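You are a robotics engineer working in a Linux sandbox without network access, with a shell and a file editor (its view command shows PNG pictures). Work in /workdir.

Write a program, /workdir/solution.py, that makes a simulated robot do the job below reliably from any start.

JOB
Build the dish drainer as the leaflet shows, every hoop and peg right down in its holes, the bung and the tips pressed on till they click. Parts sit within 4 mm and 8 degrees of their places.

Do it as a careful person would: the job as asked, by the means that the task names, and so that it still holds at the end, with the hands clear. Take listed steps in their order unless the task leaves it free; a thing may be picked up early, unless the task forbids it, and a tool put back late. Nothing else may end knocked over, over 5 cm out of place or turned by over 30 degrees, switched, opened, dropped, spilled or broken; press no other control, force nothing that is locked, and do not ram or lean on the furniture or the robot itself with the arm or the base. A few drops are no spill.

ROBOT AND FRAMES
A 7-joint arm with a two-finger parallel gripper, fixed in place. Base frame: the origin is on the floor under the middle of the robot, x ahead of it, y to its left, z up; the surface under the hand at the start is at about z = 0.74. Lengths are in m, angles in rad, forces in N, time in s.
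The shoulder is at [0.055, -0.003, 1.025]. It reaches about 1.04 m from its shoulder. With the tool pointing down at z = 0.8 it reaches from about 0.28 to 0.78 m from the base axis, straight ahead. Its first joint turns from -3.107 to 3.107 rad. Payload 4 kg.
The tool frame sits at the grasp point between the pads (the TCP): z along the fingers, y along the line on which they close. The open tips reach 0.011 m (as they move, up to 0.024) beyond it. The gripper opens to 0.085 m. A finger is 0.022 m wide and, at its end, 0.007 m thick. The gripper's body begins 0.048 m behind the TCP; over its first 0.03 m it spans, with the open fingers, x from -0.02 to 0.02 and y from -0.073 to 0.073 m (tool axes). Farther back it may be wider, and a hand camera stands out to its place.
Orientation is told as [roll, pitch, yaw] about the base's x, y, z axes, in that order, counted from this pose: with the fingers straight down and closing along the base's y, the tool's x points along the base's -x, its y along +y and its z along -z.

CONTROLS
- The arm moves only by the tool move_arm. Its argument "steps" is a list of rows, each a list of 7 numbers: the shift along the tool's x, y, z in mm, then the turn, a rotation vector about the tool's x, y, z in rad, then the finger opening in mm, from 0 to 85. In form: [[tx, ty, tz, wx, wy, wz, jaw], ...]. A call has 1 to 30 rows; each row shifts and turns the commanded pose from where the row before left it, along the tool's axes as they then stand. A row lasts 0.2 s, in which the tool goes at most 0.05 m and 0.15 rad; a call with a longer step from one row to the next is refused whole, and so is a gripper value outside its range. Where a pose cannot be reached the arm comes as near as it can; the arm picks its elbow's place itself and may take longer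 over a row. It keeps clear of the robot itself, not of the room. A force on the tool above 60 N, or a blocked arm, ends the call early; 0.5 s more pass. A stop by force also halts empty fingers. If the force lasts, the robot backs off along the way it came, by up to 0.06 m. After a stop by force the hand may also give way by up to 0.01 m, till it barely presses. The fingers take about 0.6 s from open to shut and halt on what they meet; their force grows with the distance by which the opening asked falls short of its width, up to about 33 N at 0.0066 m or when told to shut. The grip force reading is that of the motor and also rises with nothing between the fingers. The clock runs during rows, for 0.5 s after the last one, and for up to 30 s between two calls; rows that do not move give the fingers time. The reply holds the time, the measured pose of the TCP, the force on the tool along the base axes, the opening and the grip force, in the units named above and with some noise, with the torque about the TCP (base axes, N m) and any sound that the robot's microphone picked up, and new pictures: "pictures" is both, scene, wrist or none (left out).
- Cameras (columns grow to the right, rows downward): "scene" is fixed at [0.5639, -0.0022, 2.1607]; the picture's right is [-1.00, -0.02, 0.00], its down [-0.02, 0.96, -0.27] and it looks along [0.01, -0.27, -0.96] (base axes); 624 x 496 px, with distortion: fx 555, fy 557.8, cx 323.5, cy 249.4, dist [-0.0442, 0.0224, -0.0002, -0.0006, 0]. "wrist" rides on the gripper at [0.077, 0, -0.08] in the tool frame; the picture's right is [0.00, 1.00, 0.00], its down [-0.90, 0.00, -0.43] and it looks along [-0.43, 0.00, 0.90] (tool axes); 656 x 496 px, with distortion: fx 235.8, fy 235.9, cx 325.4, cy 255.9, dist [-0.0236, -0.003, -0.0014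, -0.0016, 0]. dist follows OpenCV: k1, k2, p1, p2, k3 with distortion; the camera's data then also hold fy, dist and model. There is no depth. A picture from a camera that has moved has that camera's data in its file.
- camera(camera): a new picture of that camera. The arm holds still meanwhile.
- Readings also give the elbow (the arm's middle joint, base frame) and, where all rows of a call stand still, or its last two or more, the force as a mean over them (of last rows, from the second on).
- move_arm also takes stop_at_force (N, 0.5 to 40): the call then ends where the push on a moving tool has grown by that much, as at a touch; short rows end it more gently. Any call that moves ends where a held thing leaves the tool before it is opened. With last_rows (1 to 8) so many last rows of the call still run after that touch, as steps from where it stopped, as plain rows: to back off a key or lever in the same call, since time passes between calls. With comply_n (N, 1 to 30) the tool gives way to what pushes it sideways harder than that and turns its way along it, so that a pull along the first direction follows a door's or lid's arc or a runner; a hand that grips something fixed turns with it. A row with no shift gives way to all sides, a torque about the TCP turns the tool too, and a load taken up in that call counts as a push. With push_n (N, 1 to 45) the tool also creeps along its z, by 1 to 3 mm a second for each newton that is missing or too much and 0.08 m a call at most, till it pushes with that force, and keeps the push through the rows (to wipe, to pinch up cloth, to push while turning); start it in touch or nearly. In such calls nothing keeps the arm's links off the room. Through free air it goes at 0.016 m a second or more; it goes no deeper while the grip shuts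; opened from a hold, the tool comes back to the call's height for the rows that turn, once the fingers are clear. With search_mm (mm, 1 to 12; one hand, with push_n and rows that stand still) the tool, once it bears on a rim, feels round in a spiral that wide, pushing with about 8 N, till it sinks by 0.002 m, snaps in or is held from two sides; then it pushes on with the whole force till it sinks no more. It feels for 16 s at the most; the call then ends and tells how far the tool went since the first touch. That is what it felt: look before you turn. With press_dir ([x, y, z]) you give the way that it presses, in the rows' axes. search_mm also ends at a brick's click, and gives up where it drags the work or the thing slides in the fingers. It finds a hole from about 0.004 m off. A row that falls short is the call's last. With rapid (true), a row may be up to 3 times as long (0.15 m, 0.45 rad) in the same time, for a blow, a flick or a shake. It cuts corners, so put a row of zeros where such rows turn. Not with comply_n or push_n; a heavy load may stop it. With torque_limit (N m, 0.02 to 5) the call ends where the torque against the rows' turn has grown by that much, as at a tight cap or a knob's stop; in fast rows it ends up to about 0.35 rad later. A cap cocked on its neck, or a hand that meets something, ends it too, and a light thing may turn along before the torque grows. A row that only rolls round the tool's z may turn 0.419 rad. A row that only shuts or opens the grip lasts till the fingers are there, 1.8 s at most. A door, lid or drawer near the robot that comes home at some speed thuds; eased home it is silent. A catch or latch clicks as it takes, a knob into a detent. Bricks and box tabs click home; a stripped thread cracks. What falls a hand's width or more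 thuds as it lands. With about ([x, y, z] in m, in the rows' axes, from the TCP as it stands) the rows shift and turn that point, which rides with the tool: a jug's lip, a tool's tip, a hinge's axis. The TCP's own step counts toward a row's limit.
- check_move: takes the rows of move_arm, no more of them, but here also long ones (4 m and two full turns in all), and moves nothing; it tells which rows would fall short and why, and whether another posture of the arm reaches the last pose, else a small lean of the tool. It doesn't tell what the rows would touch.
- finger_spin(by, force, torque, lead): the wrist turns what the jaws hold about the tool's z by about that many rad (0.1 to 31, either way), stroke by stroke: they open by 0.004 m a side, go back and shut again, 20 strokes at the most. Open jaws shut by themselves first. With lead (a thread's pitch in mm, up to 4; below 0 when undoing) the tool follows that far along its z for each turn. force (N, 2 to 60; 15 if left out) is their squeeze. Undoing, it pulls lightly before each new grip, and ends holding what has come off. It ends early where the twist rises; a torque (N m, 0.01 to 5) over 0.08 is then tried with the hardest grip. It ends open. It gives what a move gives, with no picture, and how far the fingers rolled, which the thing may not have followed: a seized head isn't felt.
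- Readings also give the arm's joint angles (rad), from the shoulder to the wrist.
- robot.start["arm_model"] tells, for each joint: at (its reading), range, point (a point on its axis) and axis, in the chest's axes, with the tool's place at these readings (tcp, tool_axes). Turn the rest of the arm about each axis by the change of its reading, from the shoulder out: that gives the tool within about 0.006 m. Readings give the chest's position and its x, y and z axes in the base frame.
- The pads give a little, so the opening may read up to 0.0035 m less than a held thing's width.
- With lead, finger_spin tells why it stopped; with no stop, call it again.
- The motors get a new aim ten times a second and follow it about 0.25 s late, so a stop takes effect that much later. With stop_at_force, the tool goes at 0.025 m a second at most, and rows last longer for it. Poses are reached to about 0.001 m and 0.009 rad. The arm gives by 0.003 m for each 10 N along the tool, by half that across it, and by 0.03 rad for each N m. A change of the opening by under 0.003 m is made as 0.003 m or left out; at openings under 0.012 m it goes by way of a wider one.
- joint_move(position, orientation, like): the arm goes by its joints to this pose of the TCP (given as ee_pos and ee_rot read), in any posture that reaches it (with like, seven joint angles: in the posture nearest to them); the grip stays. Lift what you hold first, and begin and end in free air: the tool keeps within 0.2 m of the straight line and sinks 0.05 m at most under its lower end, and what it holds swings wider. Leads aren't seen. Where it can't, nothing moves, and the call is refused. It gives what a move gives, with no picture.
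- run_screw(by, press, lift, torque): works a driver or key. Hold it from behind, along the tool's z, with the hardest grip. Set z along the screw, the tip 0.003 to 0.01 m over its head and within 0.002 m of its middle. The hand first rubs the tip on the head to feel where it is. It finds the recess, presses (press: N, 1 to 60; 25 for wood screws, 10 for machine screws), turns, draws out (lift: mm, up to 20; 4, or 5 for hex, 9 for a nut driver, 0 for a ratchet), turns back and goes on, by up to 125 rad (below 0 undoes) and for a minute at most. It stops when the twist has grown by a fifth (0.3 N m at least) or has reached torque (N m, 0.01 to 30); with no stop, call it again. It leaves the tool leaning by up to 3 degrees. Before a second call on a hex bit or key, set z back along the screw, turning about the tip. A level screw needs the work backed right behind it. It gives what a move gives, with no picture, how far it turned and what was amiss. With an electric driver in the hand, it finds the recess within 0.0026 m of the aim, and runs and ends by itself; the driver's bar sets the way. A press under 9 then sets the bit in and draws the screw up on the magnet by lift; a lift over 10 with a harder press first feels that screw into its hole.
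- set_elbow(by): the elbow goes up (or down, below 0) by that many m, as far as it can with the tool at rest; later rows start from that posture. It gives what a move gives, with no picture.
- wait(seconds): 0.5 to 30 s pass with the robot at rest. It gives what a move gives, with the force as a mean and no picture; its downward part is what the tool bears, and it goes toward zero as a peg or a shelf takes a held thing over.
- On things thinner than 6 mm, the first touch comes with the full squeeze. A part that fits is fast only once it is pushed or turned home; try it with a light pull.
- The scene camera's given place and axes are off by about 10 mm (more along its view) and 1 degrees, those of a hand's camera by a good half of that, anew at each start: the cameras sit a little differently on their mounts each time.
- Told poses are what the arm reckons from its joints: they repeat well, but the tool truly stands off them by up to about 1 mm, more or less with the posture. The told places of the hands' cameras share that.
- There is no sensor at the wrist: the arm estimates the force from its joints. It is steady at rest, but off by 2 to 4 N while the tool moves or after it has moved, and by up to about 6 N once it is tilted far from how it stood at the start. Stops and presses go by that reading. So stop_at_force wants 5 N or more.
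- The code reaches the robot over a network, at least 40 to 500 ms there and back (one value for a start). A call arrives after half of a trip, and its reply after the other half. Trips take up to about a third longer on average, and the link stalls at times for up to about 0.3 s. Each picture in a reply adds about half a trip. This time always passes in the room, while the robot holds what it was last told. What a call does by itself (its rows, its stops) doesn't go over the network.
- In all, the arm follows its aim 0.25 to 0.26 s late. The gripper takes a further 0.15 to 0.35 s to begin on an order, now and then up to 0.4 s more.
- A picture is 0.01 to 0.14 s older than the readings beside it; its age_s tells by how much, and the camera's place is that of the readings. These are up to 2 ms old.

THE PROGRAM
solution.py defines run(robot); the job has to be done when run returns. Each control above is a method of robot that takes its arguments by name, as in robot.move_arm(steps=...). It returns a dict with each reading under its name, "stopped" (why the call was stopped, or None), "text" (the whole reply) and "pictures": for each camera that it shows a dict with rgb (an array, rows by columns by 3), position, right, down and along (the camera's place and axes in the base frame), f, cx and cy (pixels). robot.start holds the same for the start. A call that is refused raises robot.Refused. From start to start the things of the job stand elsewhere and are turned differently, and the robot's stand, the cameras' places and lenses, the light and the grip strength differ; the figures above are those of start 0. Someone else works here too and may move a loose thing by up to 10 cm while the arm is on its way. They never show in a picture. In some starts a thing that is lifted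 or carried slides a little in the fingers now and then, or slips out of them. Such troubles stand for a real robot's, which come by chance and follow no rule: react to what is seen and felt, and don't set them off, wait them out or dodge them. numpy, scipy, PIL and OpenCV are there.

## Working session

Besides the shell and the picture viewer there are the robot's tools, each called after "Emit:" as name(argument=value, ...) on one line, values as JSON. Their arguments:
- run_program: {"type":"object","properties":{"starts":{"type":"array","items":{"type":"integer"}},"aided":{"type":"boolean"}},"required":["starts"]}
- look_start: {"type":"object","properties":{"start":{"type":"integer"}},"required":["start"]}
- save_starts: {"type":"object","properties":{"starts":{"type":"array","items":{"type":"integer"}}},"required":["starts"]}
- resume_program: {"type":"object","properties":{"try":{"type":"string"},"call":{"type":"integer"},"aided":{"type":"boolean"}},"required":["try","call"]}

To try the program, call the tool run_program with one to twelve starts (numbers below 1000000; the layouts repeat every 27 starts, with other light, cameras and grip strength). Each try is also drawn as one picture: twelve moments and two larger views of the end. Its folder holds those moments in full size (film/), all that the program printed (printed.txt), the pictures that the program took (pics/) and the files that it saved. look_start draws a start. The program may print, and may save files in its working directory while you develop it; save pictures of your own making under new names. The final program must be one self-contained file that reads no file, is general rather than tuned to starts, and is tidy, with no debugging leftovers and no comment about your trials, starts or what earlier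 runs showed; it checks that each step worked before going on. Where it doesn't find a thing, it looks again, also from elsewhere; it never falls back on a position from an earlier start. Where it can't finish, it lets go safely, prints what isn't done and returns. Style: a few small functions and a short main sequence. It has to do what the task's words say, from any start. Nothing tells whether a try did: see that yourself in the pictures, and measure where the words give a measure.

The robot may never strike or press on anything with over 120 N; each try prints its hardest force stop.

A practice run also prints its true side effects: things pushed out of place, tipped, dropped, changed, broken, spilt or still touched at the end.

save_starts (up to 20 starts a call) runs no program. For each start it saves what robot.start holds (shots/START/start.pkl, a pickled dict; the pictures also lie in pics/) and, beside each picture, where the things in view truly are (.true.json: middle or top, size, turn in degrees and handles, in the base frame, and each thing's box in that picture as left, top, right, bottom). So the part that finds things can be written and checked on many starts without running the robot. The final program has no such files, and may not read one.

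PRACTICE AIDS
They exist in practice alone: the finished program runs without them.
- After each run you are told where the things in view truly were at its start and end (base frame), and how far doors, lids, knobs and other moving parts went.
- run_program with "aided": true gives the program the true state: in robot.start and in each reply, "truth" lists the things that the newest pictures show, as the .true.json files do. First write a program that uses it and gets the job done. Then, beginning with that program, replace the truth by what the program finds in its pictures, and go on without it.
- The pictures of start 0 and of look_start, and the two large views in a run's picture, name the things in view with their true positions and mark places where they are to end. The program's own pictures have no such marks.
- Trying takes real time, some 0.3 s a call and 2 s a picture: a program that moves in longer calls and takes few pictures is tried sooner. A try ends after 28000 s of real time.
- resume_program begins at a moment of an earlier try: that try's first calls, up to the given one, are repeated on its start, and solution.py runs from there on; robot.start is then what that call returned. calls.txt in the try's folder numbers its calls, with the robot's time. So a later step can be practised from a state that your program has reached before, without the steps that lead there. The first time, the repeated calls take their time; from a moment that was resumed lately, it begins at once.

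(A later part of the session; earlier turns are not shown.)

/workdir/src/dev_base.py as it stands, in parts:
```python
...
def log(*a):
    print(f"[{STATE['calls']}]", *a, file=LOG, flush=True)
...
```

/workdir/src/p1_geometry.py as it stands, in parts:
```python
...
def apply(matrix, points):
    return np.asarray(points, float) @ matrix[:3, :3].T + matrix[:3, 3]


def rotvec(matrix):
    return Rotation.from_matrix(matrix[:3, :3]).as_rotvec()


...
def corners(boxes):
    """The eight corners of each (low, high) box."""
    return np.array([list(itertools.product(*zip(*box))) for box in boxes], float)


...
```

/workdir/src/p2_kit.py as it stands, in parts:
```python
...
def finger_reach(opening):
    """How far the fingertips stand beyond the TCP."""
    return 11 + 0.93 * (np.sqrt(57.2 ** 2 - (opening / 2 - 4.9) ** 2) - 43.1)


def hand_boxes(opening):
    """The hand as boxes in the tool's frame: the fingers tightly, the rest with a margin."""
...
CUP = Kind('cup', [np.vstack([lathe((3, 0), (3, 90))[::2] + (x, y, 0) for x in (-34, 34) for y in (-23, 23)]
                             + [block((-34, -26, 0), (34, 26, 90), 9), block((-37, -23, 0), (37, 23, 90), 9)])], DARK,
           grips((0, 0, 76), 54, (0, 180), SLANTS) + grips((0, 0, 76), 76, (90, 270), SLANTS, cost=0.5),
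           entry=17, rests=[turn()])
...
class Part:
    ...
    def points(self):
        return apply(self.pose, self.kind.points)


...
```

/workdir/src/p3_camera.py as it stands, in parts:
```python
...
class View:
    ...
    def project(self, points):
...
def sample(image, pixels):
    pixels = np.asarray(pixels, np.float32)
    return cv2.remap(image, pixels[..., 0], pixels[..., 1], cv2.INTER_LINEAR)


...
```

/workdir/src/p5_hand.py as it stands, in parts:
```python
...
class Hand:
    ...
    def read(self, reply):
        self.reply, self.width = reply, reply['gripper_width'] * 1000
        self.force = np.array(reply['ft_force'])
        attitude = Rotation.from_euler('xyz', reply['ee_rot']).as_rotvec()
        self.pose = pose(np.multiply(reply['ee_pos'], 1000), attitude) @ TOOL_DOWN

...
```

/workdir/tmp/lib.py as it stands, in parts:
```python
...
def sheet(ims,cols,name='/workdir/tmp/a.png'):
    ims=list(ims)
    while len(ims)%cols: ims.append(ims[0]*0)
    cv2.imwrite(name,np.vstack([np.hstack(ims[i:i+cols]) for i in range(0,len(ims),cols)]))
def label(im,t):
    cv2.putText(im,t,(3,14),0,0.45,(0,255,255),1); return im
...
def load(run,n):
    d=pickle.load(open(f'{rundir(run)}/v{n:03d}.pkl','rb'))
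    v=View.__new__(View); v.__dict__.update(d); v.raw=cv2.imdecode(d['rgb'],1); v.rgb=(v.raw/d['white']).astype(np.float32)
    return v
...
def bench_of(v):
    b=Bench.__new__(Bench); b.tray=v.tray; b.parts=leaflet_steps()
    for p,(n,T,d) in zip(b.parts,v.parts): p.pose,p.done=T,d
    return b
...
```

```bash
cd /workdir; cat src/build.py src/dev_base.py src/dev_run.py src/dev_cfg.txt src/dev_survey.py; cat tmp/lib.py tmp/ov.py tmp/lg.sh tmp/t15.py tmp/t17.py
```

```text
import sys,glob
code=''.join(open(f).read() for f in sorted(glob.glob('/workdir/src/p[0-9]*.py')))
if __name__=='__main__':
    extra=''.join(open('/workdir/src/'+f).read() for f in sys.argv[1:])
    open('/workdir/solution.py','w').write(code.rstrip('\n')+'\n'+('\n\n'+extra if extra else ''))
import pickle, time
np.set_printoptions(precision=1, suppress=True, linewidth=200)
LOG = open('log.txt', 'w')
STATE = {'n': 0, 'calls': 0, 'bench': None}
def log(*a):
    print(f"[{STATE['calls']}]", *a, file=LOG, flush=True)
def desc(T, tray=None):
    if T is None: return 'None'
    tray = STATE['bench'].tray if tray is None else tray
    L = inv(tray) @ T if tray is not None else T
    return f"{np.round(L[:3,3],1)} lean {lean(L):.1f} dir {np.degrees(np.arctan2(L[1,2],L[0,2])):.0f} spin {np.degrees(np.arctan2(-L[0,1],L[1,1])):.1f}"
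class Spy:
    def __init__(s, r): s.r = r; s.start = r.start; s.Refused = r.Refused
    def __getattr__(s, name):
        f = getattr(s.r, name)
        def call(**kw):
            out = f(**kw); STATE['calls'] += 1; STATE['last'] = out
            if name == 'camera': STATE['truth'] = out.get('truth')
            if name not in ('camera', 'wait'):
                if any('click' in str(v) or 'thud' in str(v) for k, v in out.items() if k not in ('text', 'pictures', 'truth')): log('SOUNDKEYS', [(k, v) for k, v in out.items() if k not in ('text', 'pictures', 'truth') and ('click' in str(v) or 'thud' in str(v))])
                known = ('time_s','ee_pos','ee_rot','ft_force','wrist_torque','gripper_width','grip_force','joint angles','elbow','chest ','joints allow','mean force')
                lines = [l for l in out['text'].split('\n') if not l.startswith(known)]
                b = STATE['bench']; p = np.multiply(out['ee_pos'], 1000)
                if b is not None and b.tray is not None: p = apply(inv(b.tray), p)
                log('  ', name, len(kw.get('steps', [])), {k: v for k, v in kw.items() if k != 'steps'} or '', 't', out['time_s'], p, 'F', out['ft_force'], 'w', round(out['gripper_width']*1000, 1), 'j', np.round(out['joint angles'], 1), lines or '')
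            return out
        return call
_look = Hand.look
def look(self):
    v = _look(self); STATE['n'] += 1; v.n = STATE['n']; b = STATE['bench']
    d = dict(v.__dict__); d['rgb'] = np.round(v.rgb * self.white).astype(np.uint8); d['white'] = self.white; d['mountc'] = self.mount
    d['tray'] = b.tray; d['parts'] = [(p.kind.name, p.pose, p.done) for p in b.parts]; d['truth'] = STATE['last'].get('truth')
    d['rgb'] = cv2.imencode('.png', d['rgb'])[1]
    pickle.dump(d, open(f"v{v.n:03d}.pkl", 'wb')); log('   look', v.n)
    return v
Hand.look = look
_identify = identify
def identify(kind, point, views, tray, solids):
    t = time.time(); out = _identify(kind, point, views, tray, solids)
    log('identify', kind.name, apply(inv(tray), point), [v.n for v in views], '->', desc(out[0]), round(out[1], 2), f'{time.time()-t:.1f}s'); return out
_init = Bench.__init__
def init(self, robot):
    STATE['bench'] = self; _init(self, Spy(robot))
Bench.__init__ = init
def dump(name='state'):
    b = STATE['bench']
    pickle.dump(dict(tray=b.tray, mount=b.hand.mount, white=b.hand.white, parts=[(p.pose, p.done) for p in b.parts], calls=STATE['calls']), open(name + '.pkl', 'wb'))

_fit = fit
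DEPTH = [0]
def fit(kind, prior, pivot, spread, views, solids, reaches=(6, 4, 2.5, 2), carried=False):
    out = _fit(kind, prior, pivot, spread, views, solids, reaches, carried)
    if not DEPTH[0]:
        d = inv(pivot) @ out[0] @ inv(prior) @ pivot
        log('fit', kind.name, 'carried' if carried else desc(out[0]), [v.n for v in views], 'moved', d[:3, 3], np.degrees(rotvec(d)), 'support', round(out[1], 2))
        pickle.dump(dict(kind=kind.name, prior=prior, pivot=pivot, spread=spread, carried=carried, out=out, views=[v.n for v in views]), open(f"f{views[-1].n:03d}_{kind.name.replace(' ', '')}{'_c' if carried else ''}.pkl", 'wb'))
    return out
_identify2 = identify
def identify(*a):
    DEPTH[0] += 1
    try: return _identify2(*a)
    finally: DEPTH[0] -= 1
_plan = plan
def plan(bench, part):
    t = time.time(); out = _plan(bench, part); g = out[0]
    log('PLAN', part.kind.name, 'seat' if out[3] else 'stage', 'opening', out[1], 'spot', np.array(g.spot), 'pick', desc(part.pose @ g.tool @ TOOL_DOWN), '| put', desc(out[2] @ g.tool @ TOOL_DOWN), f'{time.time()-t:.1f}s')
    return out
def logtruth(name=None):
    b = STATE['bench']; tr = b.hand.view.__dict__.get('truth')
    for t in STATE.get('truth') or []:
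        if name is None or name in t['name']: log('   truth', t['name'], apply(inv(b.tray), np.multiply(t['centre'], 1000)), 'yaw', t.get('yaw'), 'tilt', t.get('tilt'), t.get('foot_top_z'))
import traceback, glob
RESUME = None
SKIP = []
exec(open('/workdir/src/dev_cfg.txt').read())
def run(robot):
    if RESUME and robot.start['time_s'] > 0:
        robot.start['pictures'] = robot.camera(camera='wrist')['pictures']
        b = Bench(robot)
        st = pickle.load(open(glob.glob(f'/workdir/runs/{RESUME[0]:03d}_*')[0] + f'/s{RESUME[1]:02d}.pkl', 'rb'))
        b.tray, b.hand.mount, b.hand.white, b.hand.jaw = st['tray'], st['mount'], st['white'], round(b.hand.width)
        b.hand.view.mount(st['mount'])
        STATE['calls'] = st['calls'] + 1
        for p, (T, d) in zip(b.parts, st['parts']): p.pose, p.done = T, d
    else:
        b = Bench(robot)
        b.find_tray(); log('tray', desc(b.tray, np.eye(4)), 'mount', b.hand.mount[:3,3], np.degrees(rotvec(b.hand.mount)), b.hand.white)
        b.survey()
    for i, p in enumerate(b.parts):
        if p.done or i in SKIP: continue
        dump(f's{i:02d}'); log('=== PART', i, p.kind.name)
        try: assemble(b, p)
        except Trouble as e:
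            log('TROUBLE', e, traceback.format_exc()); print('trouble', i, p.kind.name, e); break
        logtruth(p.kind.name.split()[-1])
    dump()
RESUME=None
def run(robot):
    b = Bench(robot)
    b.find_tray(); log('tray', desc(b.tray, np.eye(4)), 'mount', b.hand.mount[:3,3], np.degrees(rotvec(b.hand.mount)), b.hand.white)
    b.survey()
    for p in b.parts:
        if p.rack is None:
            try: b.locate(p)
            except Trouble as e: print(p.kind.name, e)
            log('LOC', p.kind.name, desc(p.pose))
    dump()
import sys,pickle,time,glob
sys.path.insert(0,'/workdir/src')
import build
exec(build.code)
np.set_printoptions(precision=2,suppress=True,linewidth=160)
def oldview(run,f,mount=np.eye(4),white=180):
    d=pickle.load(open(f'/workdir/runs/{run}/{f}.pkl','rb'))
    T=shift(*d['p']*1000);T[:3,:3]=d['R']
    return View(d['pic'],T,d['last']['gripper_width']*1000,mount,white)
def overlay(view,kind,T,solids=[],size=300,pad=12):
    pts,nr=outline(view,kind,T,solids); px=view.project(apply(T,kind.points))
    lo,hi=px.min(0)-pad,px.max(0)+pad; c=(lo+hi)/2; s=size/(hi-lo).max()
    M=np.array([[s,0,size/2-s*c[0]],[0,s,size/2-s*c[1]]])
    im=cv2.warpAffine(view.rgb,M,(size,size),flags=cv2.INTER_CUBIC)
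    im=(255*np.clip(im*0.75,0,1)**0.75).astype(np.uint8)[...,::-1].copy()
    for q in view.project(apply(T,pts)): cv2.circle(im,tuple(np.round(M@np.r_[q,1]).astype(int).tolist()),1,(0,0,255),-1)
    return im
def sheet(ims,cols,name='/workdir/tmp/a.png'):
    ims=list(ims)
    while len(ims)%cols: ims.append(ims[0]*0)
    cv2.imwrite(name,np.vstack([np.hstack(ims[i:i+cols]) for i in range(0,len(ims),cols)]))
def label(im,t):
    cv2.putText(im,t,(3,14),0,0.45,(0,255,255),1); return im
def desc(T,tray=np.eye(4)):
    L=inv(tray)@T; return f"{np.round(L[:3,3],1)} lean {lean(L):.1f} dir {np.degrees(np.arctan2(L[1,2],L[0,2])):.0f} spin {np.degrees(np.arctan2(-L[0,1],L[1,1])):.1f}"

def rundir(run):
    return glob.glob(f'/workdir/runs/{int(run):03d}_*')[0]
def load(run,n):
    d=pickle.load(open(f'{rundir(run)}/v{n:03d}.pkl','rb'))
    v=View.__new__(View); v.__dict__.update(d); v.raw=cv2.imdecode(d['rgb'],1); v.rgb=(v.raw/d['white']).astype(np.float32)
    return v
def state(run): return pickle.load(open(f'{rundir(run)}/state.pkl','rb'))
def bench_of(v):
    b=Bench.__new__(Bench); b.tray=v.tray; b.parts=leaflet_steps()
    for p,(n,T,d) in zip(b.parts,v.parts): p.pose,p.done=T,d
    return b
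def truth(v):
    out=[]
    for t in (v.truth or []):
        out.append((t['name'],apply(inv(v.tray),np.multiply(t['centre'],1000)),t.get('yaw'),t.get('tilt'),t['size']))
    return out
from lib import *
import os
KINDS={k.name:k for k in (BUNG,CUP,DIVIDER,TALL_HOOP,PLATE_HOOP,PEG,TIP)}
def fits(run,ns=None,name=None):
    out=[]
    for f in sorted(glob.glob(rundir(run)+'/f[0-9]*.pkl')):
        n=int(os.path.basename(f)[1:4])
        if ns and n not in ns: continue
        d=pickle.load(open(f,'rb'))
        if name and name not in d['kind']: continue
        d['n']=n; out.append(d)
    return out
def solids_of(v,kind,T):
    b=bench_of(v); c=[p for p in b.parts if p.kind is kind and p.pose is not None]
    p=min(c,key=lambda p:norm(p.pose[:3,3]-T[:3,3])) if c else None
    return b.solids(p)
if __name__=='__main__':
    run=sys.argv[1]; ns=None; name=None
    for a in sys.argv[2:]:
        if a[0].isdigit(): ns=(ns or [])+(list(range(int(a.split('-')[0]),int(a.split('-')[-1])+1)))
        else: name=a
    ims=[]
    for d in fits(run,ns,name):
        v=load(run,d['n']); k=KINDS[d['kind']]; T=d['out'][0]
        if d['carried']: T=v.tool@T
        sol=[s for s in solids_of(v,k,T)] if not d['carried'] else [(v.tray,FIXTURES[2:])]
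        ims.append(label(overlay(v,k,T,sol,size=380,pad=25),f"{d['n']} {d['kind']} {d['out'][1]:.2f}"))
    sheet(ims[:25],min(5,len(ims)))
#!/bin/bash
# lg.sh RUN [FROM_PART] [TO_PART] : short log
f=$(ls -d /workdir/runs/$(printf %03d $1)_*)/log.txt
sed -n "/PART ${2:-0} /,/PART ${3:-99} /p" $f | grep -v '   look ' | grep -vE '(move_arm [0-9]+|set_elbow 0 .*)  ?t .*\] $' | sed -e "s/the force on the tool changed by as much as was asked; the commanded pose now lies on the row's line, as far along as the tool got/FORCE/" -e "s/ j \[[^]]*\]//" -e "s/'stop_at_force'/saf/" | cut -c1-${W:-260}
from lib import *
st=state(10); tray=st['tray']
for i,ns in ((14,(18,19,20)),(15,(21,22,23)),(16,(24,25,26)),(17,(27,28,29))):
  for vs in ([load(10,n) for n in ns],[load(10,n) for n in (8,9,10,11)]):
    b=bench_of(load(10,ns[0])); p=b.parts[i]
    T,s=identify(TIP,apply(st['parts'][i][0],TIP.middle),vs,tray,b.solids(p)); print(desc(T,tray),s,mouth_seen(T,vs))
  st['parts'][i]=(T,False)
b=bench_of(load(10,29))
for p,(T,d) in zip(b.parts,st['parts']): p.pose=T
for i,p in enumerate(b.parts):
    t=time.time()
    try:
        g,o,goal,seats=plan(b,p)
        print(i,p.kind.name,seats,o,np.array(g.spot),'pick',desc(p.pose@g.tool@TOOL_DOWN,tray),'| put',desc(goal@g.tool@TOOL_DOWN,tray),f'{time.time()-t:.1f}s')
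    except Trouble as e: print(i,p.kind.name,e,time.time()-t)
    p.pose=seat_of(b,p)
from lib import *
ims=[]
def crop(v,centre,half,size=460):
    c=v.project(apply(v.tool,centre)); s=size/(2*half)
    M=np.array([[s,0,size/2-s*c[0]],[0,s,size/2-s*c[1]]])
    im=cv2.warpAffine(v.rgb,M,(size,size),flags=cv2.INTER_CUBIC)
    im=(255*np.clip(im*0.9,0,1)**0.6).astype(np.uint8)[...,::-1].copy()
    return im,M
def wire(im,M,v,box):
    c=corners([box])[0]; px=v.project(apply(v.tool,c))@M[:,:2].T+M[:,2]
    for i in range(8):
        for j in range(i):
            if bin(i^j).count('1')==1: cv2.line(im,tuple((px[i]*16).astype(int).tolist()),tuple((px[j]*16).astype(int).tolist()),(0,0,255),1,cv2.LINE_AA,4)
for run,n in ((12,9),(10,9),(12,32),(12,49)):
    v=load(run,n); w=v.opening; tip=finger_reach(w); B=hand_boxes(w)
    for side in ((-1,1) if w>40 else (0,)):
        im,M=crop(v,(5,side*(w/2+4),tip-15),50 if side else 60)
        if side>=0: wire(im,M,v,B[0])
        if side<=0: wire(im,M,v,B[4])
        ims.append(label(im,f'{run} {n} {w:.1f}'))
sheet(ims,3)
```

View /workdir/start0/pics/000_scene.png

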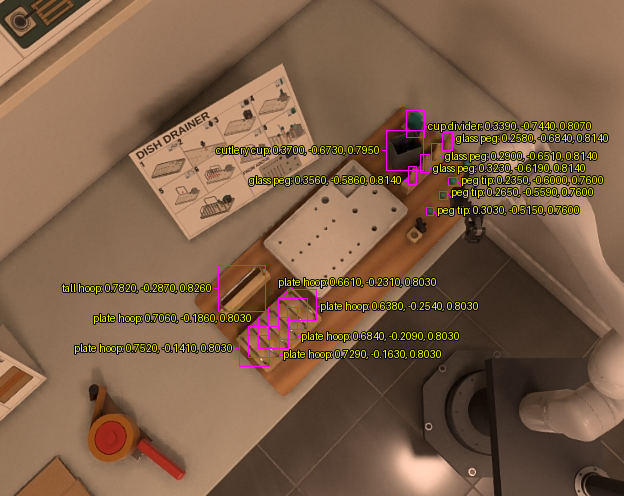

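```bash
cd /workdir; ls runs/012_start7 | head -20; ls runs/012_start7/film; W=230 bash tmp/lg.sh 12 0 4
```

```text
calls.txt
f015_bung.pkl
f016_bung_c.pkl
f017_bung.pkl
f021_cup.pkl
f022_cup_c.pkl
f023_cup.pkl
f024_divider.pkl
f025_cup.pkl
f025_divider_c.pkl
f026_divider.pkl
f027_tallhoop.pkl
f028_tallhoop_c.pkl
f029_tallhoop.pkl
f030_platehoop.pkl
f031_platehoop_c.pkl
f032_platehoop.pkl
f033_platehoop.pkl
f034_platehoop_c.pkl
f035_platehoop.pkl
00_0s.png
01_28s.png
02_66s.png
03_109s.png
04_147s.png
05_186s.png
06_249s.png
07_311s.png
08_386s.png
09_477s.png
10_631s.png
11_768s.png
[38] === PART 0 bung
[48] identify bung [ 132.  -160.    -4.5] [12, 13, 14] -> [ 130.3 -160.   -19.2] lean 0.4 dir 114 spin 136.0 0.81 2.3s
[48] PLAN bung seat opening 30 spot [ 0.  0. 14.] pick [ 129.6 -162.    27.6] lean 9.7 dir -106 spin -104.0 | put [30.  69.6 30.8] lean 10.0 dir -90 spin -90.0 1.1s
[51] fit bung [ 130.6 -160.1  -19.4] lean 0.2 dir 131 spin 136.0 [15] moved [-0.3 -0.1 -0.2] [-0.1 -0.2  0. ] support 0.9
[53]    move_arm 9 {saf: 9} t 127.0 [ 130.1 -162.3   27. ] F [-0.5, 1.2, 1.4] w 30.2 
[55]    move_arm 7 {saf: 15} t 130.2 [ 130.  -162.1   51.8] F [-0.5, 0.9, 0.0] w 14.8 
[58] fit bung carried [16] moved [-0.3 -0.4  0.8] [-0.4  0.1  0.1] support 0.72
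[58] seat error [-0.2 -0.1  0. ]
[60]    move_arm 12 {saf: 8} t 139.2 [30.6 69.3 34.9] F [0.1, -0.1, 3.7] w 15.1 ["stopped in row 11: FORCE"]
[60] touch [-0.2  0.3  3.6] lean 0.1 dir 21 spin -0.1
[61]    move_arm 26 {saf: 30} t 145.0 [31.2 69.5 29.2] F [-7.9, 5.7, 22.2] w 15.1 ['heard: snap']
[61] pressed [-0.4 -0.6 -2. ] lean 0.7 dir 101 spin -0.1
[65] fit bung [ 30.4  72.3 -18.6] lean 2.4 dir -85 spin 149.9 [17] moved [-0.1  0.6 -0.6] [-0.9 -1.5  0. ] support 0.95
[65] placed [-0.2 -0.5 -2.6] lean 2.4 dir 125 spin -0.1 0.946286212821655
[65] === PART 1 cup
[74] identify cup [252. 104.  21.] [18, 19, 20] -> [249.1  94.  -23.7] lean 0.9 dir 95 spin 23.2 0.65 0.8s
[74] PLAN cup seat opening 85 spot [0.  0.  2.3] pick [249.5  94.1  54.3] lean 29.2 dir -66 spin -66.8 | put [115.   60.8  61. ] lean 30.0 dir -90 spin -90.0 0.1s
[78] fit cup [250.2  93.8 -23.3] lean 1.1 dir 116 spin 22.9 [21] moved [-0.6 -0.4  0.4] [-0.2  0.4 -0.3] support 0.62
[80]    move_arm 9 {saf: 9} t 181.8 [250.1  95.2  54.9] F [-1.0, 0.0, 4.5] w 85.3 
[82]    move_arm 7 {saf: 15} t 185.6 [249.6  94.6  78.9] F [-1.2, 1.1, -1.3] w 76.0 
[85] fit cup carried [22] moved [ 0.7 -0.7 -0.7] [ 0.2  0.3 -0.1] support 0.45
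[85] seat error [ 0.4 -0.2  0. ]
[87]    move_arm 12 {saf: 8} t 193.9 [116.   62.   61.4] F [-0.8, 0.4, 2.7] w 76.0 ["stopped in row 12: FORCE"]
[87] touch [-0.2  0.3  1.1] lean 0.3 dir 69 spin 0.0
[91] fit cup [114.7  60.1 -15.2] lean 1.5 dir 72 spin 0.2 [23] moved [-0.6  0.9  0.6] [1.1 0.6 0.2] support 0.69
[91] placed [-0.3 -1.9  1.8] lean 1.5 dir 72 spin 0.2 0.6883672311857993
[91]    truth cutlery cup [115.4  63.1  28. ] yaw 45.0 tilt 0 [0.757, 0.847]
[91]    truth cup divider [346.6  45.5  33. ] yaw -135.0 tilt 2 [0.754, 0.86]
[91] === PART 2 divider
[91] PLAN divider seat opening 22 spot [ 0.   0.  20.1] pick [345.   37.5  97.2] lean 25.0 dir -90 spin -90.0 | put [114.7  51.7 106. ] lean 25.0 dir -90 spin -89.8 0.2s
[94] fit divider [347.2  45.  -20.1] lean 0.7 dir -2 spin -0.2 [24] moved [-2.7 -1.3 -0.1] [ 0.5 -0.5 -0.2] support 0.78
[96]    move_arm 9 {saf: 9} t 208.4 [348.2  36.6  96.2] F [-0.7, 0.3, 1.7] w 22.0 
[98]    move_arm 13 {saf: 15} t 212.9 [349.   35.5 147.4] F [0.3, 1.0, -0.8] w 7.9 
[101] fit divider carried [25] moved [-1.1 -1.1  0.6] [0.4 0.6 0. ] support 0.48
[101] fit cup [115.3  60.1 -15.3] lean 1.8 dir 92 spin 0.9 [25] moved [ 0.  -0.4 -0.1] [-0.1  0.6  0.7] support 0.56
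[101] seat error [ 0.6  0.  -0.1]
[103]    move_arm 30 {saf: 8} t 221.4 [116.6  52.7 189.4] F [-0.2, 0.2, 1.8] w 7.9 ["stopped in row 8: FORCE"]
[103] touch [ 0.2  0.4 83.3] lean 0.3 dir -89 spin 0.1
[107] fit divider [115.5  60.7  72. ] lean 0.3 dir -88 spin 1.1 [26] moved [0. 0. 0.] [ 0. -0. -0.] support 0.0
[107] placed [ 0.8  0.5 83.3] lean 0.3 dir -88 spin 0.9 0.0
[107]    truth cup divider [113.9 153.6  21. ] yaw -135.0 tilt 150 [0.738, 0.852]
[107] === PART 3 tall hoop
[107] PLAN tall hoop seat opening 20 spot [ 0.   0.  12.1] pick [-286.9   32.   132. ] lean 24.8 dir -52 spin -0.0 | put [-66.9  68.  132. ] lean 24.8 dir -52 spin -0.0 0.2s
[110] fit tall hoop [-290.3   36.   -20.2] lean 0.2 dir -33 spin -0.3 [27] moved [ 0.   0.2 -0.2] [ 0.  -0.2 -0.3] support 0.51
[112]    move_arm 9 {saf: 9} t 235.0 [-287.5   31.8  131.4] F [-0.8, -1.3, 3.2] w 20.9 
[114]    move_arm 13 {saf: 15} t 239.7 [-286.5   31.1  182. ] F [-0.1, -0.9, -0.1] w 5.8 
[117] fit tall hoop carried [28] moved [-0.4 -0.   2.3] [ 0.1 -0.2  0.4] support 0.57
[117] seat error [ 0.2 -0.2  0. ]
[119]    move_arm 13 {saf: 8} t 249.2 [-67.   67.6 134. ] F [0.5, -0.4, 2.7] w 5.8 ["stopped in row 13: FORCE"]
[119] touch [0.1 2.1 0.3] lean 0.6 dir -91 spin -0.1
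[123] fit tall hoop [-70.5  70.1 -20.9] lean 1.4 dir 72 spin 0.2 [29] moved [-0.7  1.2 -1.2] [1.7 1.1 0.3] support 0.58
[123] placed [-0.5 -1.9 -0.9] lean 1.4 dir 72 spin 0.2 0.5801105834922671
[123]    truth plate hoop [-371.7  -89.2   29. ] yaw -135.0 tilt 0 [0.754, 0.853]
[123]    truth plate hoop [-339.2  -89.2   29. ] yaw -135.0 tilt 0 [0.754, 0.853]
[123]    truth plate hoop [-307.4  -89.9   29. ] yaw -135.0 tilt 0 [0.754, 0.853]
[123]    truth plate hoop [-275.6  -89.1   29. ] yaw -135.0 tilt 0 [0.754, 0.853]
[123]    truth plate hoop [-243.8  -89.8   29. ] yaw -135.0 tilt 0 [0.754, 0.853]
[123]    truth plate hoop [-211.2  -89.8   29. ] yaw -135.0 tilt 0 [0.754, 0.853]
[123]    truth tall hoop [-69.2  69.4  55. ] yaw -135.0 tilt 3 [0.757, 0.901]
[123] === PART 4 plate hoop
```

```bash
cd /workdir/tmp; cat > t18.py <<'E'
from lib import *
ims=[]
for run,n in ((12,18),(12,19),(12,20),(12,21),(12,23),(12,25)):
    v=load(run,n); b=bench_of(v); T=b.parts[1].pose
    px=v.project(apply(T,CUP.points[CUP.points[:,2]>80]))
    lo,hi=px.min(0)-15,px.max(0)+15; c=(lo+hi)/2; size=620; s=size/(hi-lo).max()
    M=np.array([[s,0,size/2-s*c[0]],[0,s,size/2-s*c[1]]])
    im=cv2.warpAffine(v.rgb,M,(size,size),flags=cv2.INTER_CUBIC)
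    im=(255*np.clip(im*1.3,0,1)**0.55).astype(np.uint8)[...,::-1].copy()
    ims.append(label(im,f'{run} {n}'))
sheet(ims,3)
E
python3 t18.py
```

```text
(no output)
```

View /workdir/tmp/a.png

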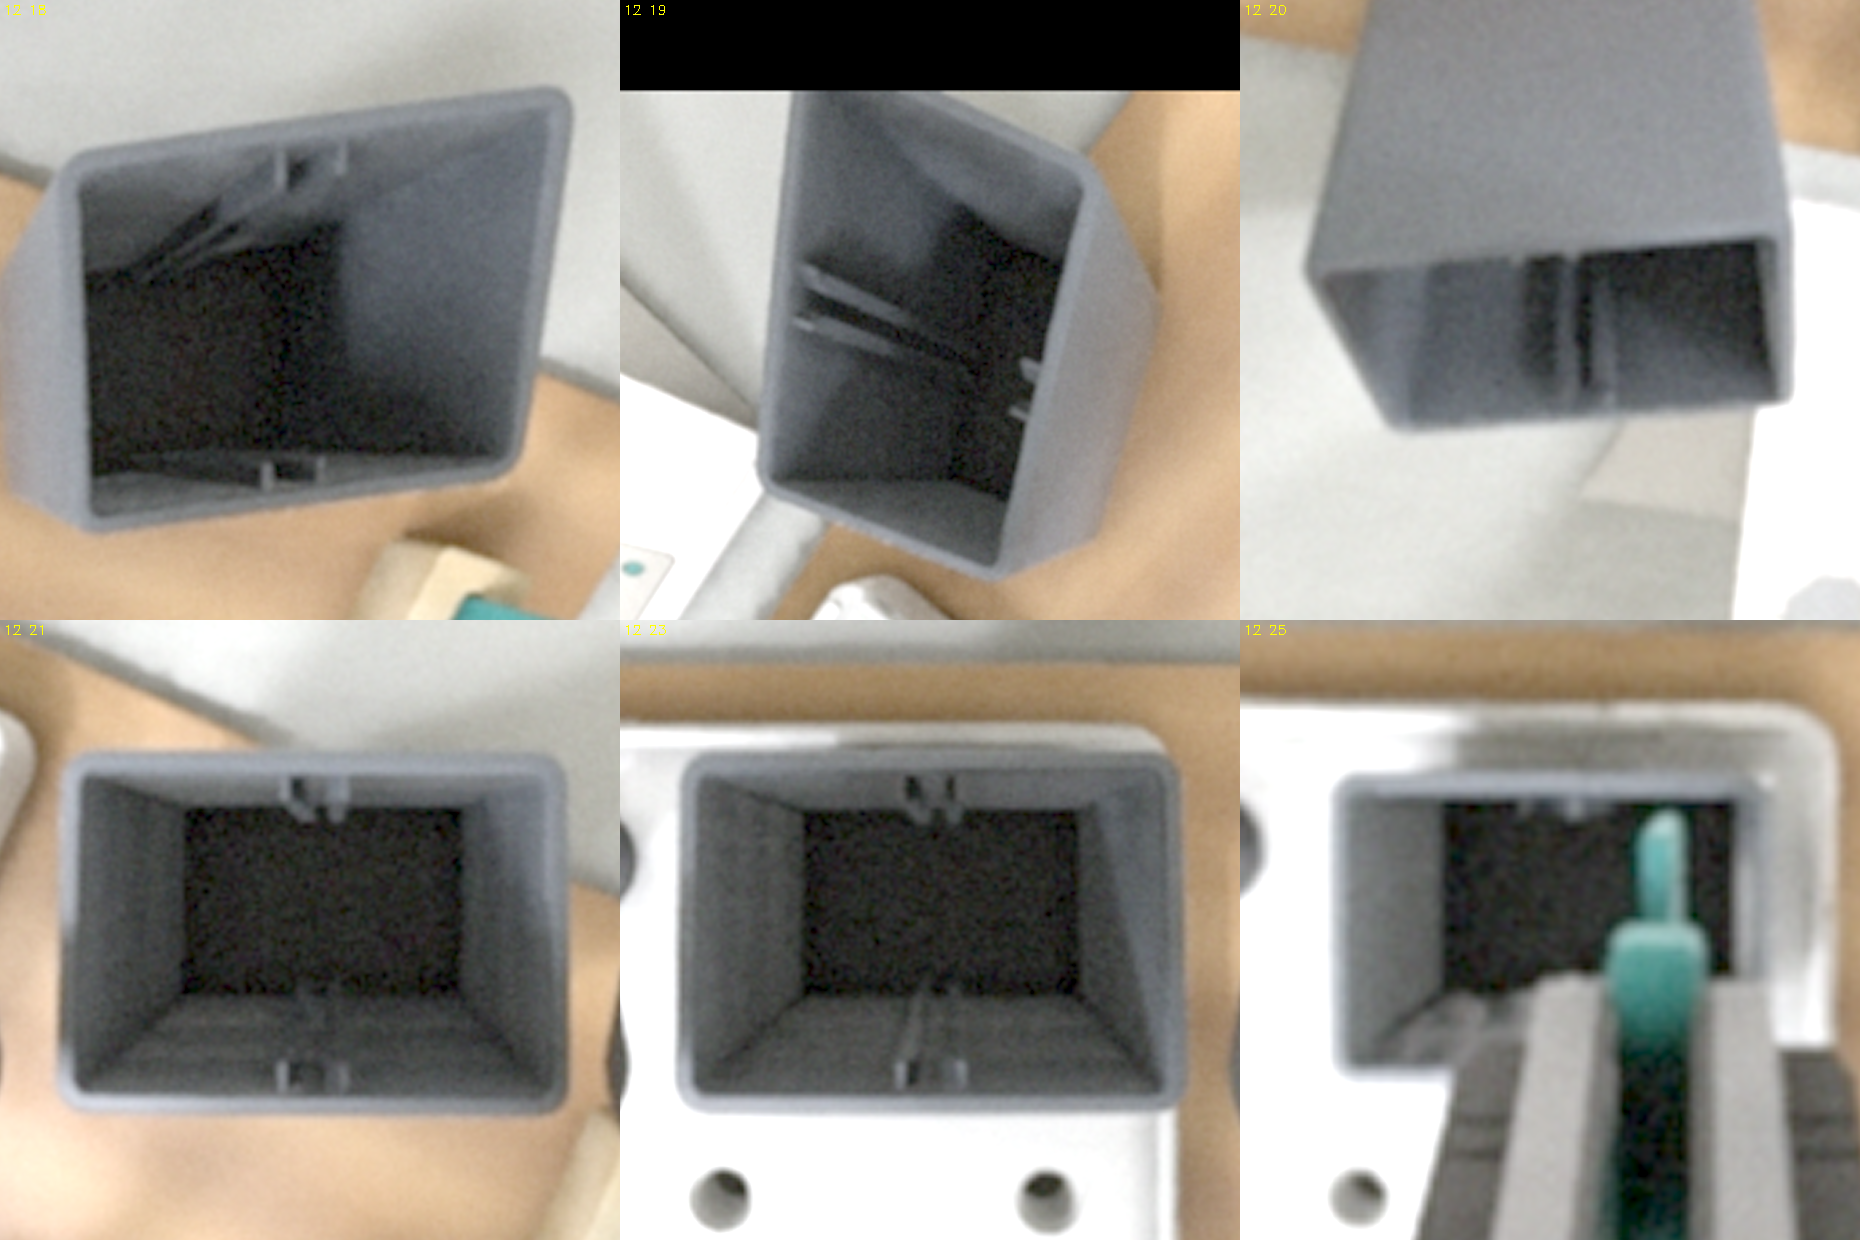

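```bash
cd /workdir/tmp; python3 - <<'E'
import re
s=open('lib.py').read()
s=s.replace("""    return glob.glob(f'/workdir/runs/{int(run):03d}_*')[0]""","""    r,_,st=str(run).partition('.')
    return glob.glob(f'/workdir/runs/{int(r):03d}_start{st or "*"}')[0]""")
open('lib.py','w').write(s)
s=open('lg.sh').read()
s=s.replace('''f=$(ls -d /workdir/runs/$(printf %03d $1)_*)/log.txt''','''r=${1%%.*}; s='*'; [[ $1 == *.* ]] && s=${1##*.}
f=$(ls -d /workdir/runs/$(printf %03d $r)_start$s)/log.txt''')
open('lg.sh','w').write(s)
E
cat > t17.py <<'E'
from lib import *
ims=[]
def crop(v,centre,half,size=460):
    c=v.project(apply(v.tool,centre)); s=size/(2*half)
    M=np.array([[s,0,size/2-s*c[0]],[0,s,size/2-s*c[1]]])
    im=cv2.warpAffine(v.rgb,M,(size,size),flags=cv2.INTER_CUBIC)
    im=(255*np.clip(im*0.9,0,1)**0.6).astype(np.uint8)[...,::-1].copy()
    return im,M
def wire(im,M,v,box):
    c=corners([box])[0]; px=v.project(apply(v.tool,c))@M[:,:2].T+M[:,2]
    for i in range(8):
        for j in range(i):
            if bin(i^j).count('1')==1: cv2.line(im,tuple((px[i]*16).astype(int).tolist()),tuple((px[j]*16).astype(int).tolist()),(0,0,255),1,cv2.LINE_AA,4)
for run,n in (('12',9),('13.0',9),('13.19',9),('13.5',8)):
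    v=load(run,n); w=v.opening; tip=finger_reach(w); B=hand_boxes(w)
    for side in ((-1,1) if w>40 else (0,)):
        im,M=crop(v,(5,side*(w/2+4),tip-20),60 if side else 60)
        if side>=0: wire(im,M,v,B[0])
        ims.append(label(im,f'{run} {n} {w:.1f}'))
sheet(ims,4)
E
python3 t17.py
```

```text
(no output)
```

View /workdir/tmp/a.png

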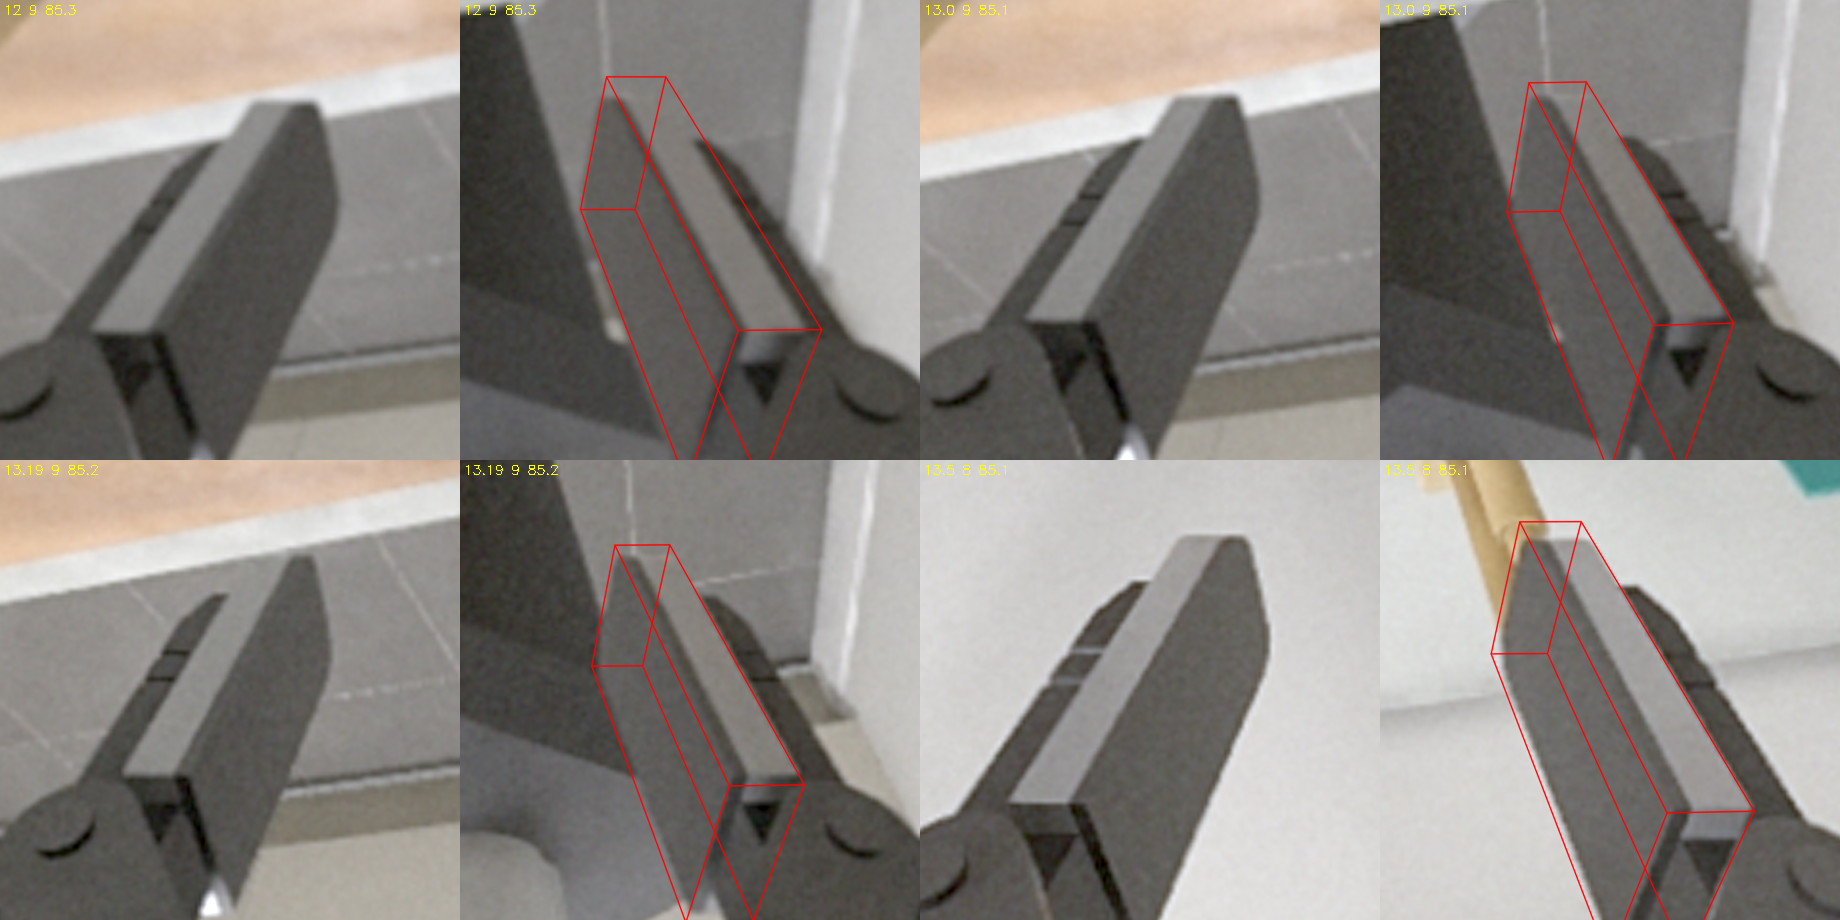

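```bash
cd /workdir/tmp; cat > t19.py <<'E'
from lib import *
def flank_corner(view, grey, corner):
    steps = np.arange(-3, 3.01, 0.1)
    out, ahead = np.array([0, np.sign(corner[1]), 0]), np.array([0, 0, 1])
    for across, along, span in ((out, ahead, (5, 20)), (ahead, out, (1.5, 4.5))) * 2:
        strip = corner + steps[:, None, None] * across + np.linspace(*span, 12)[:, None] * along
        profile = sample(grey, view.project(apply(view.tool, strip))).mean(1)
        rise = np.maximum(np.gradient(profile), 0)
        rise = np.maximum(rise - rise.max() / 2, 0)
        corner = corner + across * (rise @ steps) / rise.sum()
    return corner
res=[]
for run in ['10','12']+['13.%d'%s for s in (0,2,5,10,13,15,17,19,22,23,24,25)]:
    vs=[load(run,n) for n in range(1,8)]; v=load(run,9)
    grey=np.mean([x.raw.mean(2) for x in vs],0).astype(np.float32)
    c=[flank_corner(v,grey,np.array([11,s*44.,-27])) for s in (-1,1)]
    res.append(np.r_[c[0][1:],c[1][1:]])
    print(run,c[0][1:],c[1][1:],'mid',(c[0][1]+c[1][1])/2,'half',(c[1][1]-c[0][1])/2,v.mountc[:3,3],np.degrees(rotvec(v.mountc)),v.opening)
print(np.mean(res,0),np.std(res,0))
E
python3 t19.py
```

```text
10 [-44.09 -26.72] [ 44.78 -26.72] mid 0.3450876566870029 half 44.43928019210024 [0.8  0.96 7.08] [-0.14  0.71 -0.32] 85.3
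12 [-44.55 -27.56] [ 43.42 -27.27] mid -0.5640606626764857 half 43.984901467355044 [ 3.73  0.31 -3.03] [-0.17 -0.3  -0.26] 85.3
13.0 [-44.28 -26.35] [ 44.69 -26.2 ] mid 0.2030091699675296 half 44.487277548317365 [ 3.43 -0.22 -5.49] [-0.21  0.15  0.65] 85.1
13.2 [-44.61 -26.35] [ 44.64 -26.37] mid 0.016479769793104282 half 44.628449104024156 [-0.61 -5.45  2.82] [0.35 0.48 0.49] 85.1
13.5 [-45.45 -26.36] [ 43.21 -26.52] mid -1.1208486969579212 half 44.326319746918486 [ 1.63 -5.28  2.34] [-0.53 -0.36 -0.17] 85.1
13.10 [-44.65 -26.14] [ 43.71 -26.21] mid -0.46947358936107975 half 44.17880478830453 [ 1.92 -0.36  5.15] [ 0.05  0.04 -0.04] 85.2
13.13 [-43.52 -26.38] [ 45.4  -26.14] mid 0.9405382333358041 half 44.460456957337726 [ 0.03 -0.48 -6.01] [0.17 0.26 0.41] 85.1
13.15 [-45.03 -25.75] [ 44.23 -26.02] mid -0.39870046498835876 half 44.62709242760014 [ 0.42  3.73 -2.71] [-0.22 -0.23 -0.28] 85.1
13.17 [-43.1  -26.37] [ 44.92 -26.67] mid 0.908962564617017 half 44.00672770765742 [1.01 0.55 3.07] [-0.03  0.3  -0.21] 85.1
13.19 [-44.39 -25.79] [ 45.01 -25.88] mid 0.3097697797872101 half 44.69807452877663 [  1.18  -5.06 -10.54] [-0.3   0.15 -0.12] 85.2
13.22 [-44.33 -24.17] [ 45.77 -24.25] mid 0.7194436772804806 half 45.05380248788083 [-1.64  0.39 -3.76] [-0.58 -0.35  0.42] 85.3
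13.23 [-44.65 -25.97] [ 43.63 -26.39] mid -0.5111621767253531 half 44.14086521264932 [ 3.11 -3.    5.61] [-0.59  0.16 -0.08] 85.2
13.24 [-43.9  -26.98] [ 43.22 -27.2 ] mid -0.34054820232159955 half 43.56383789712509 [-7.59 -0.16 -6.26] [0.2  0.15 0.06] 85.3
13.25 [-44.84 -26.11] [ 43.6  -26.48] mid -0.6176086118319546 half 44.222207867625315 [ 2.4  -2.79  3.01] [-0.53  0.29  0.16] 85.3
[-44.39 -26.21  44.3  -26.31] [0.58 0.73 0.81 0.69]
```

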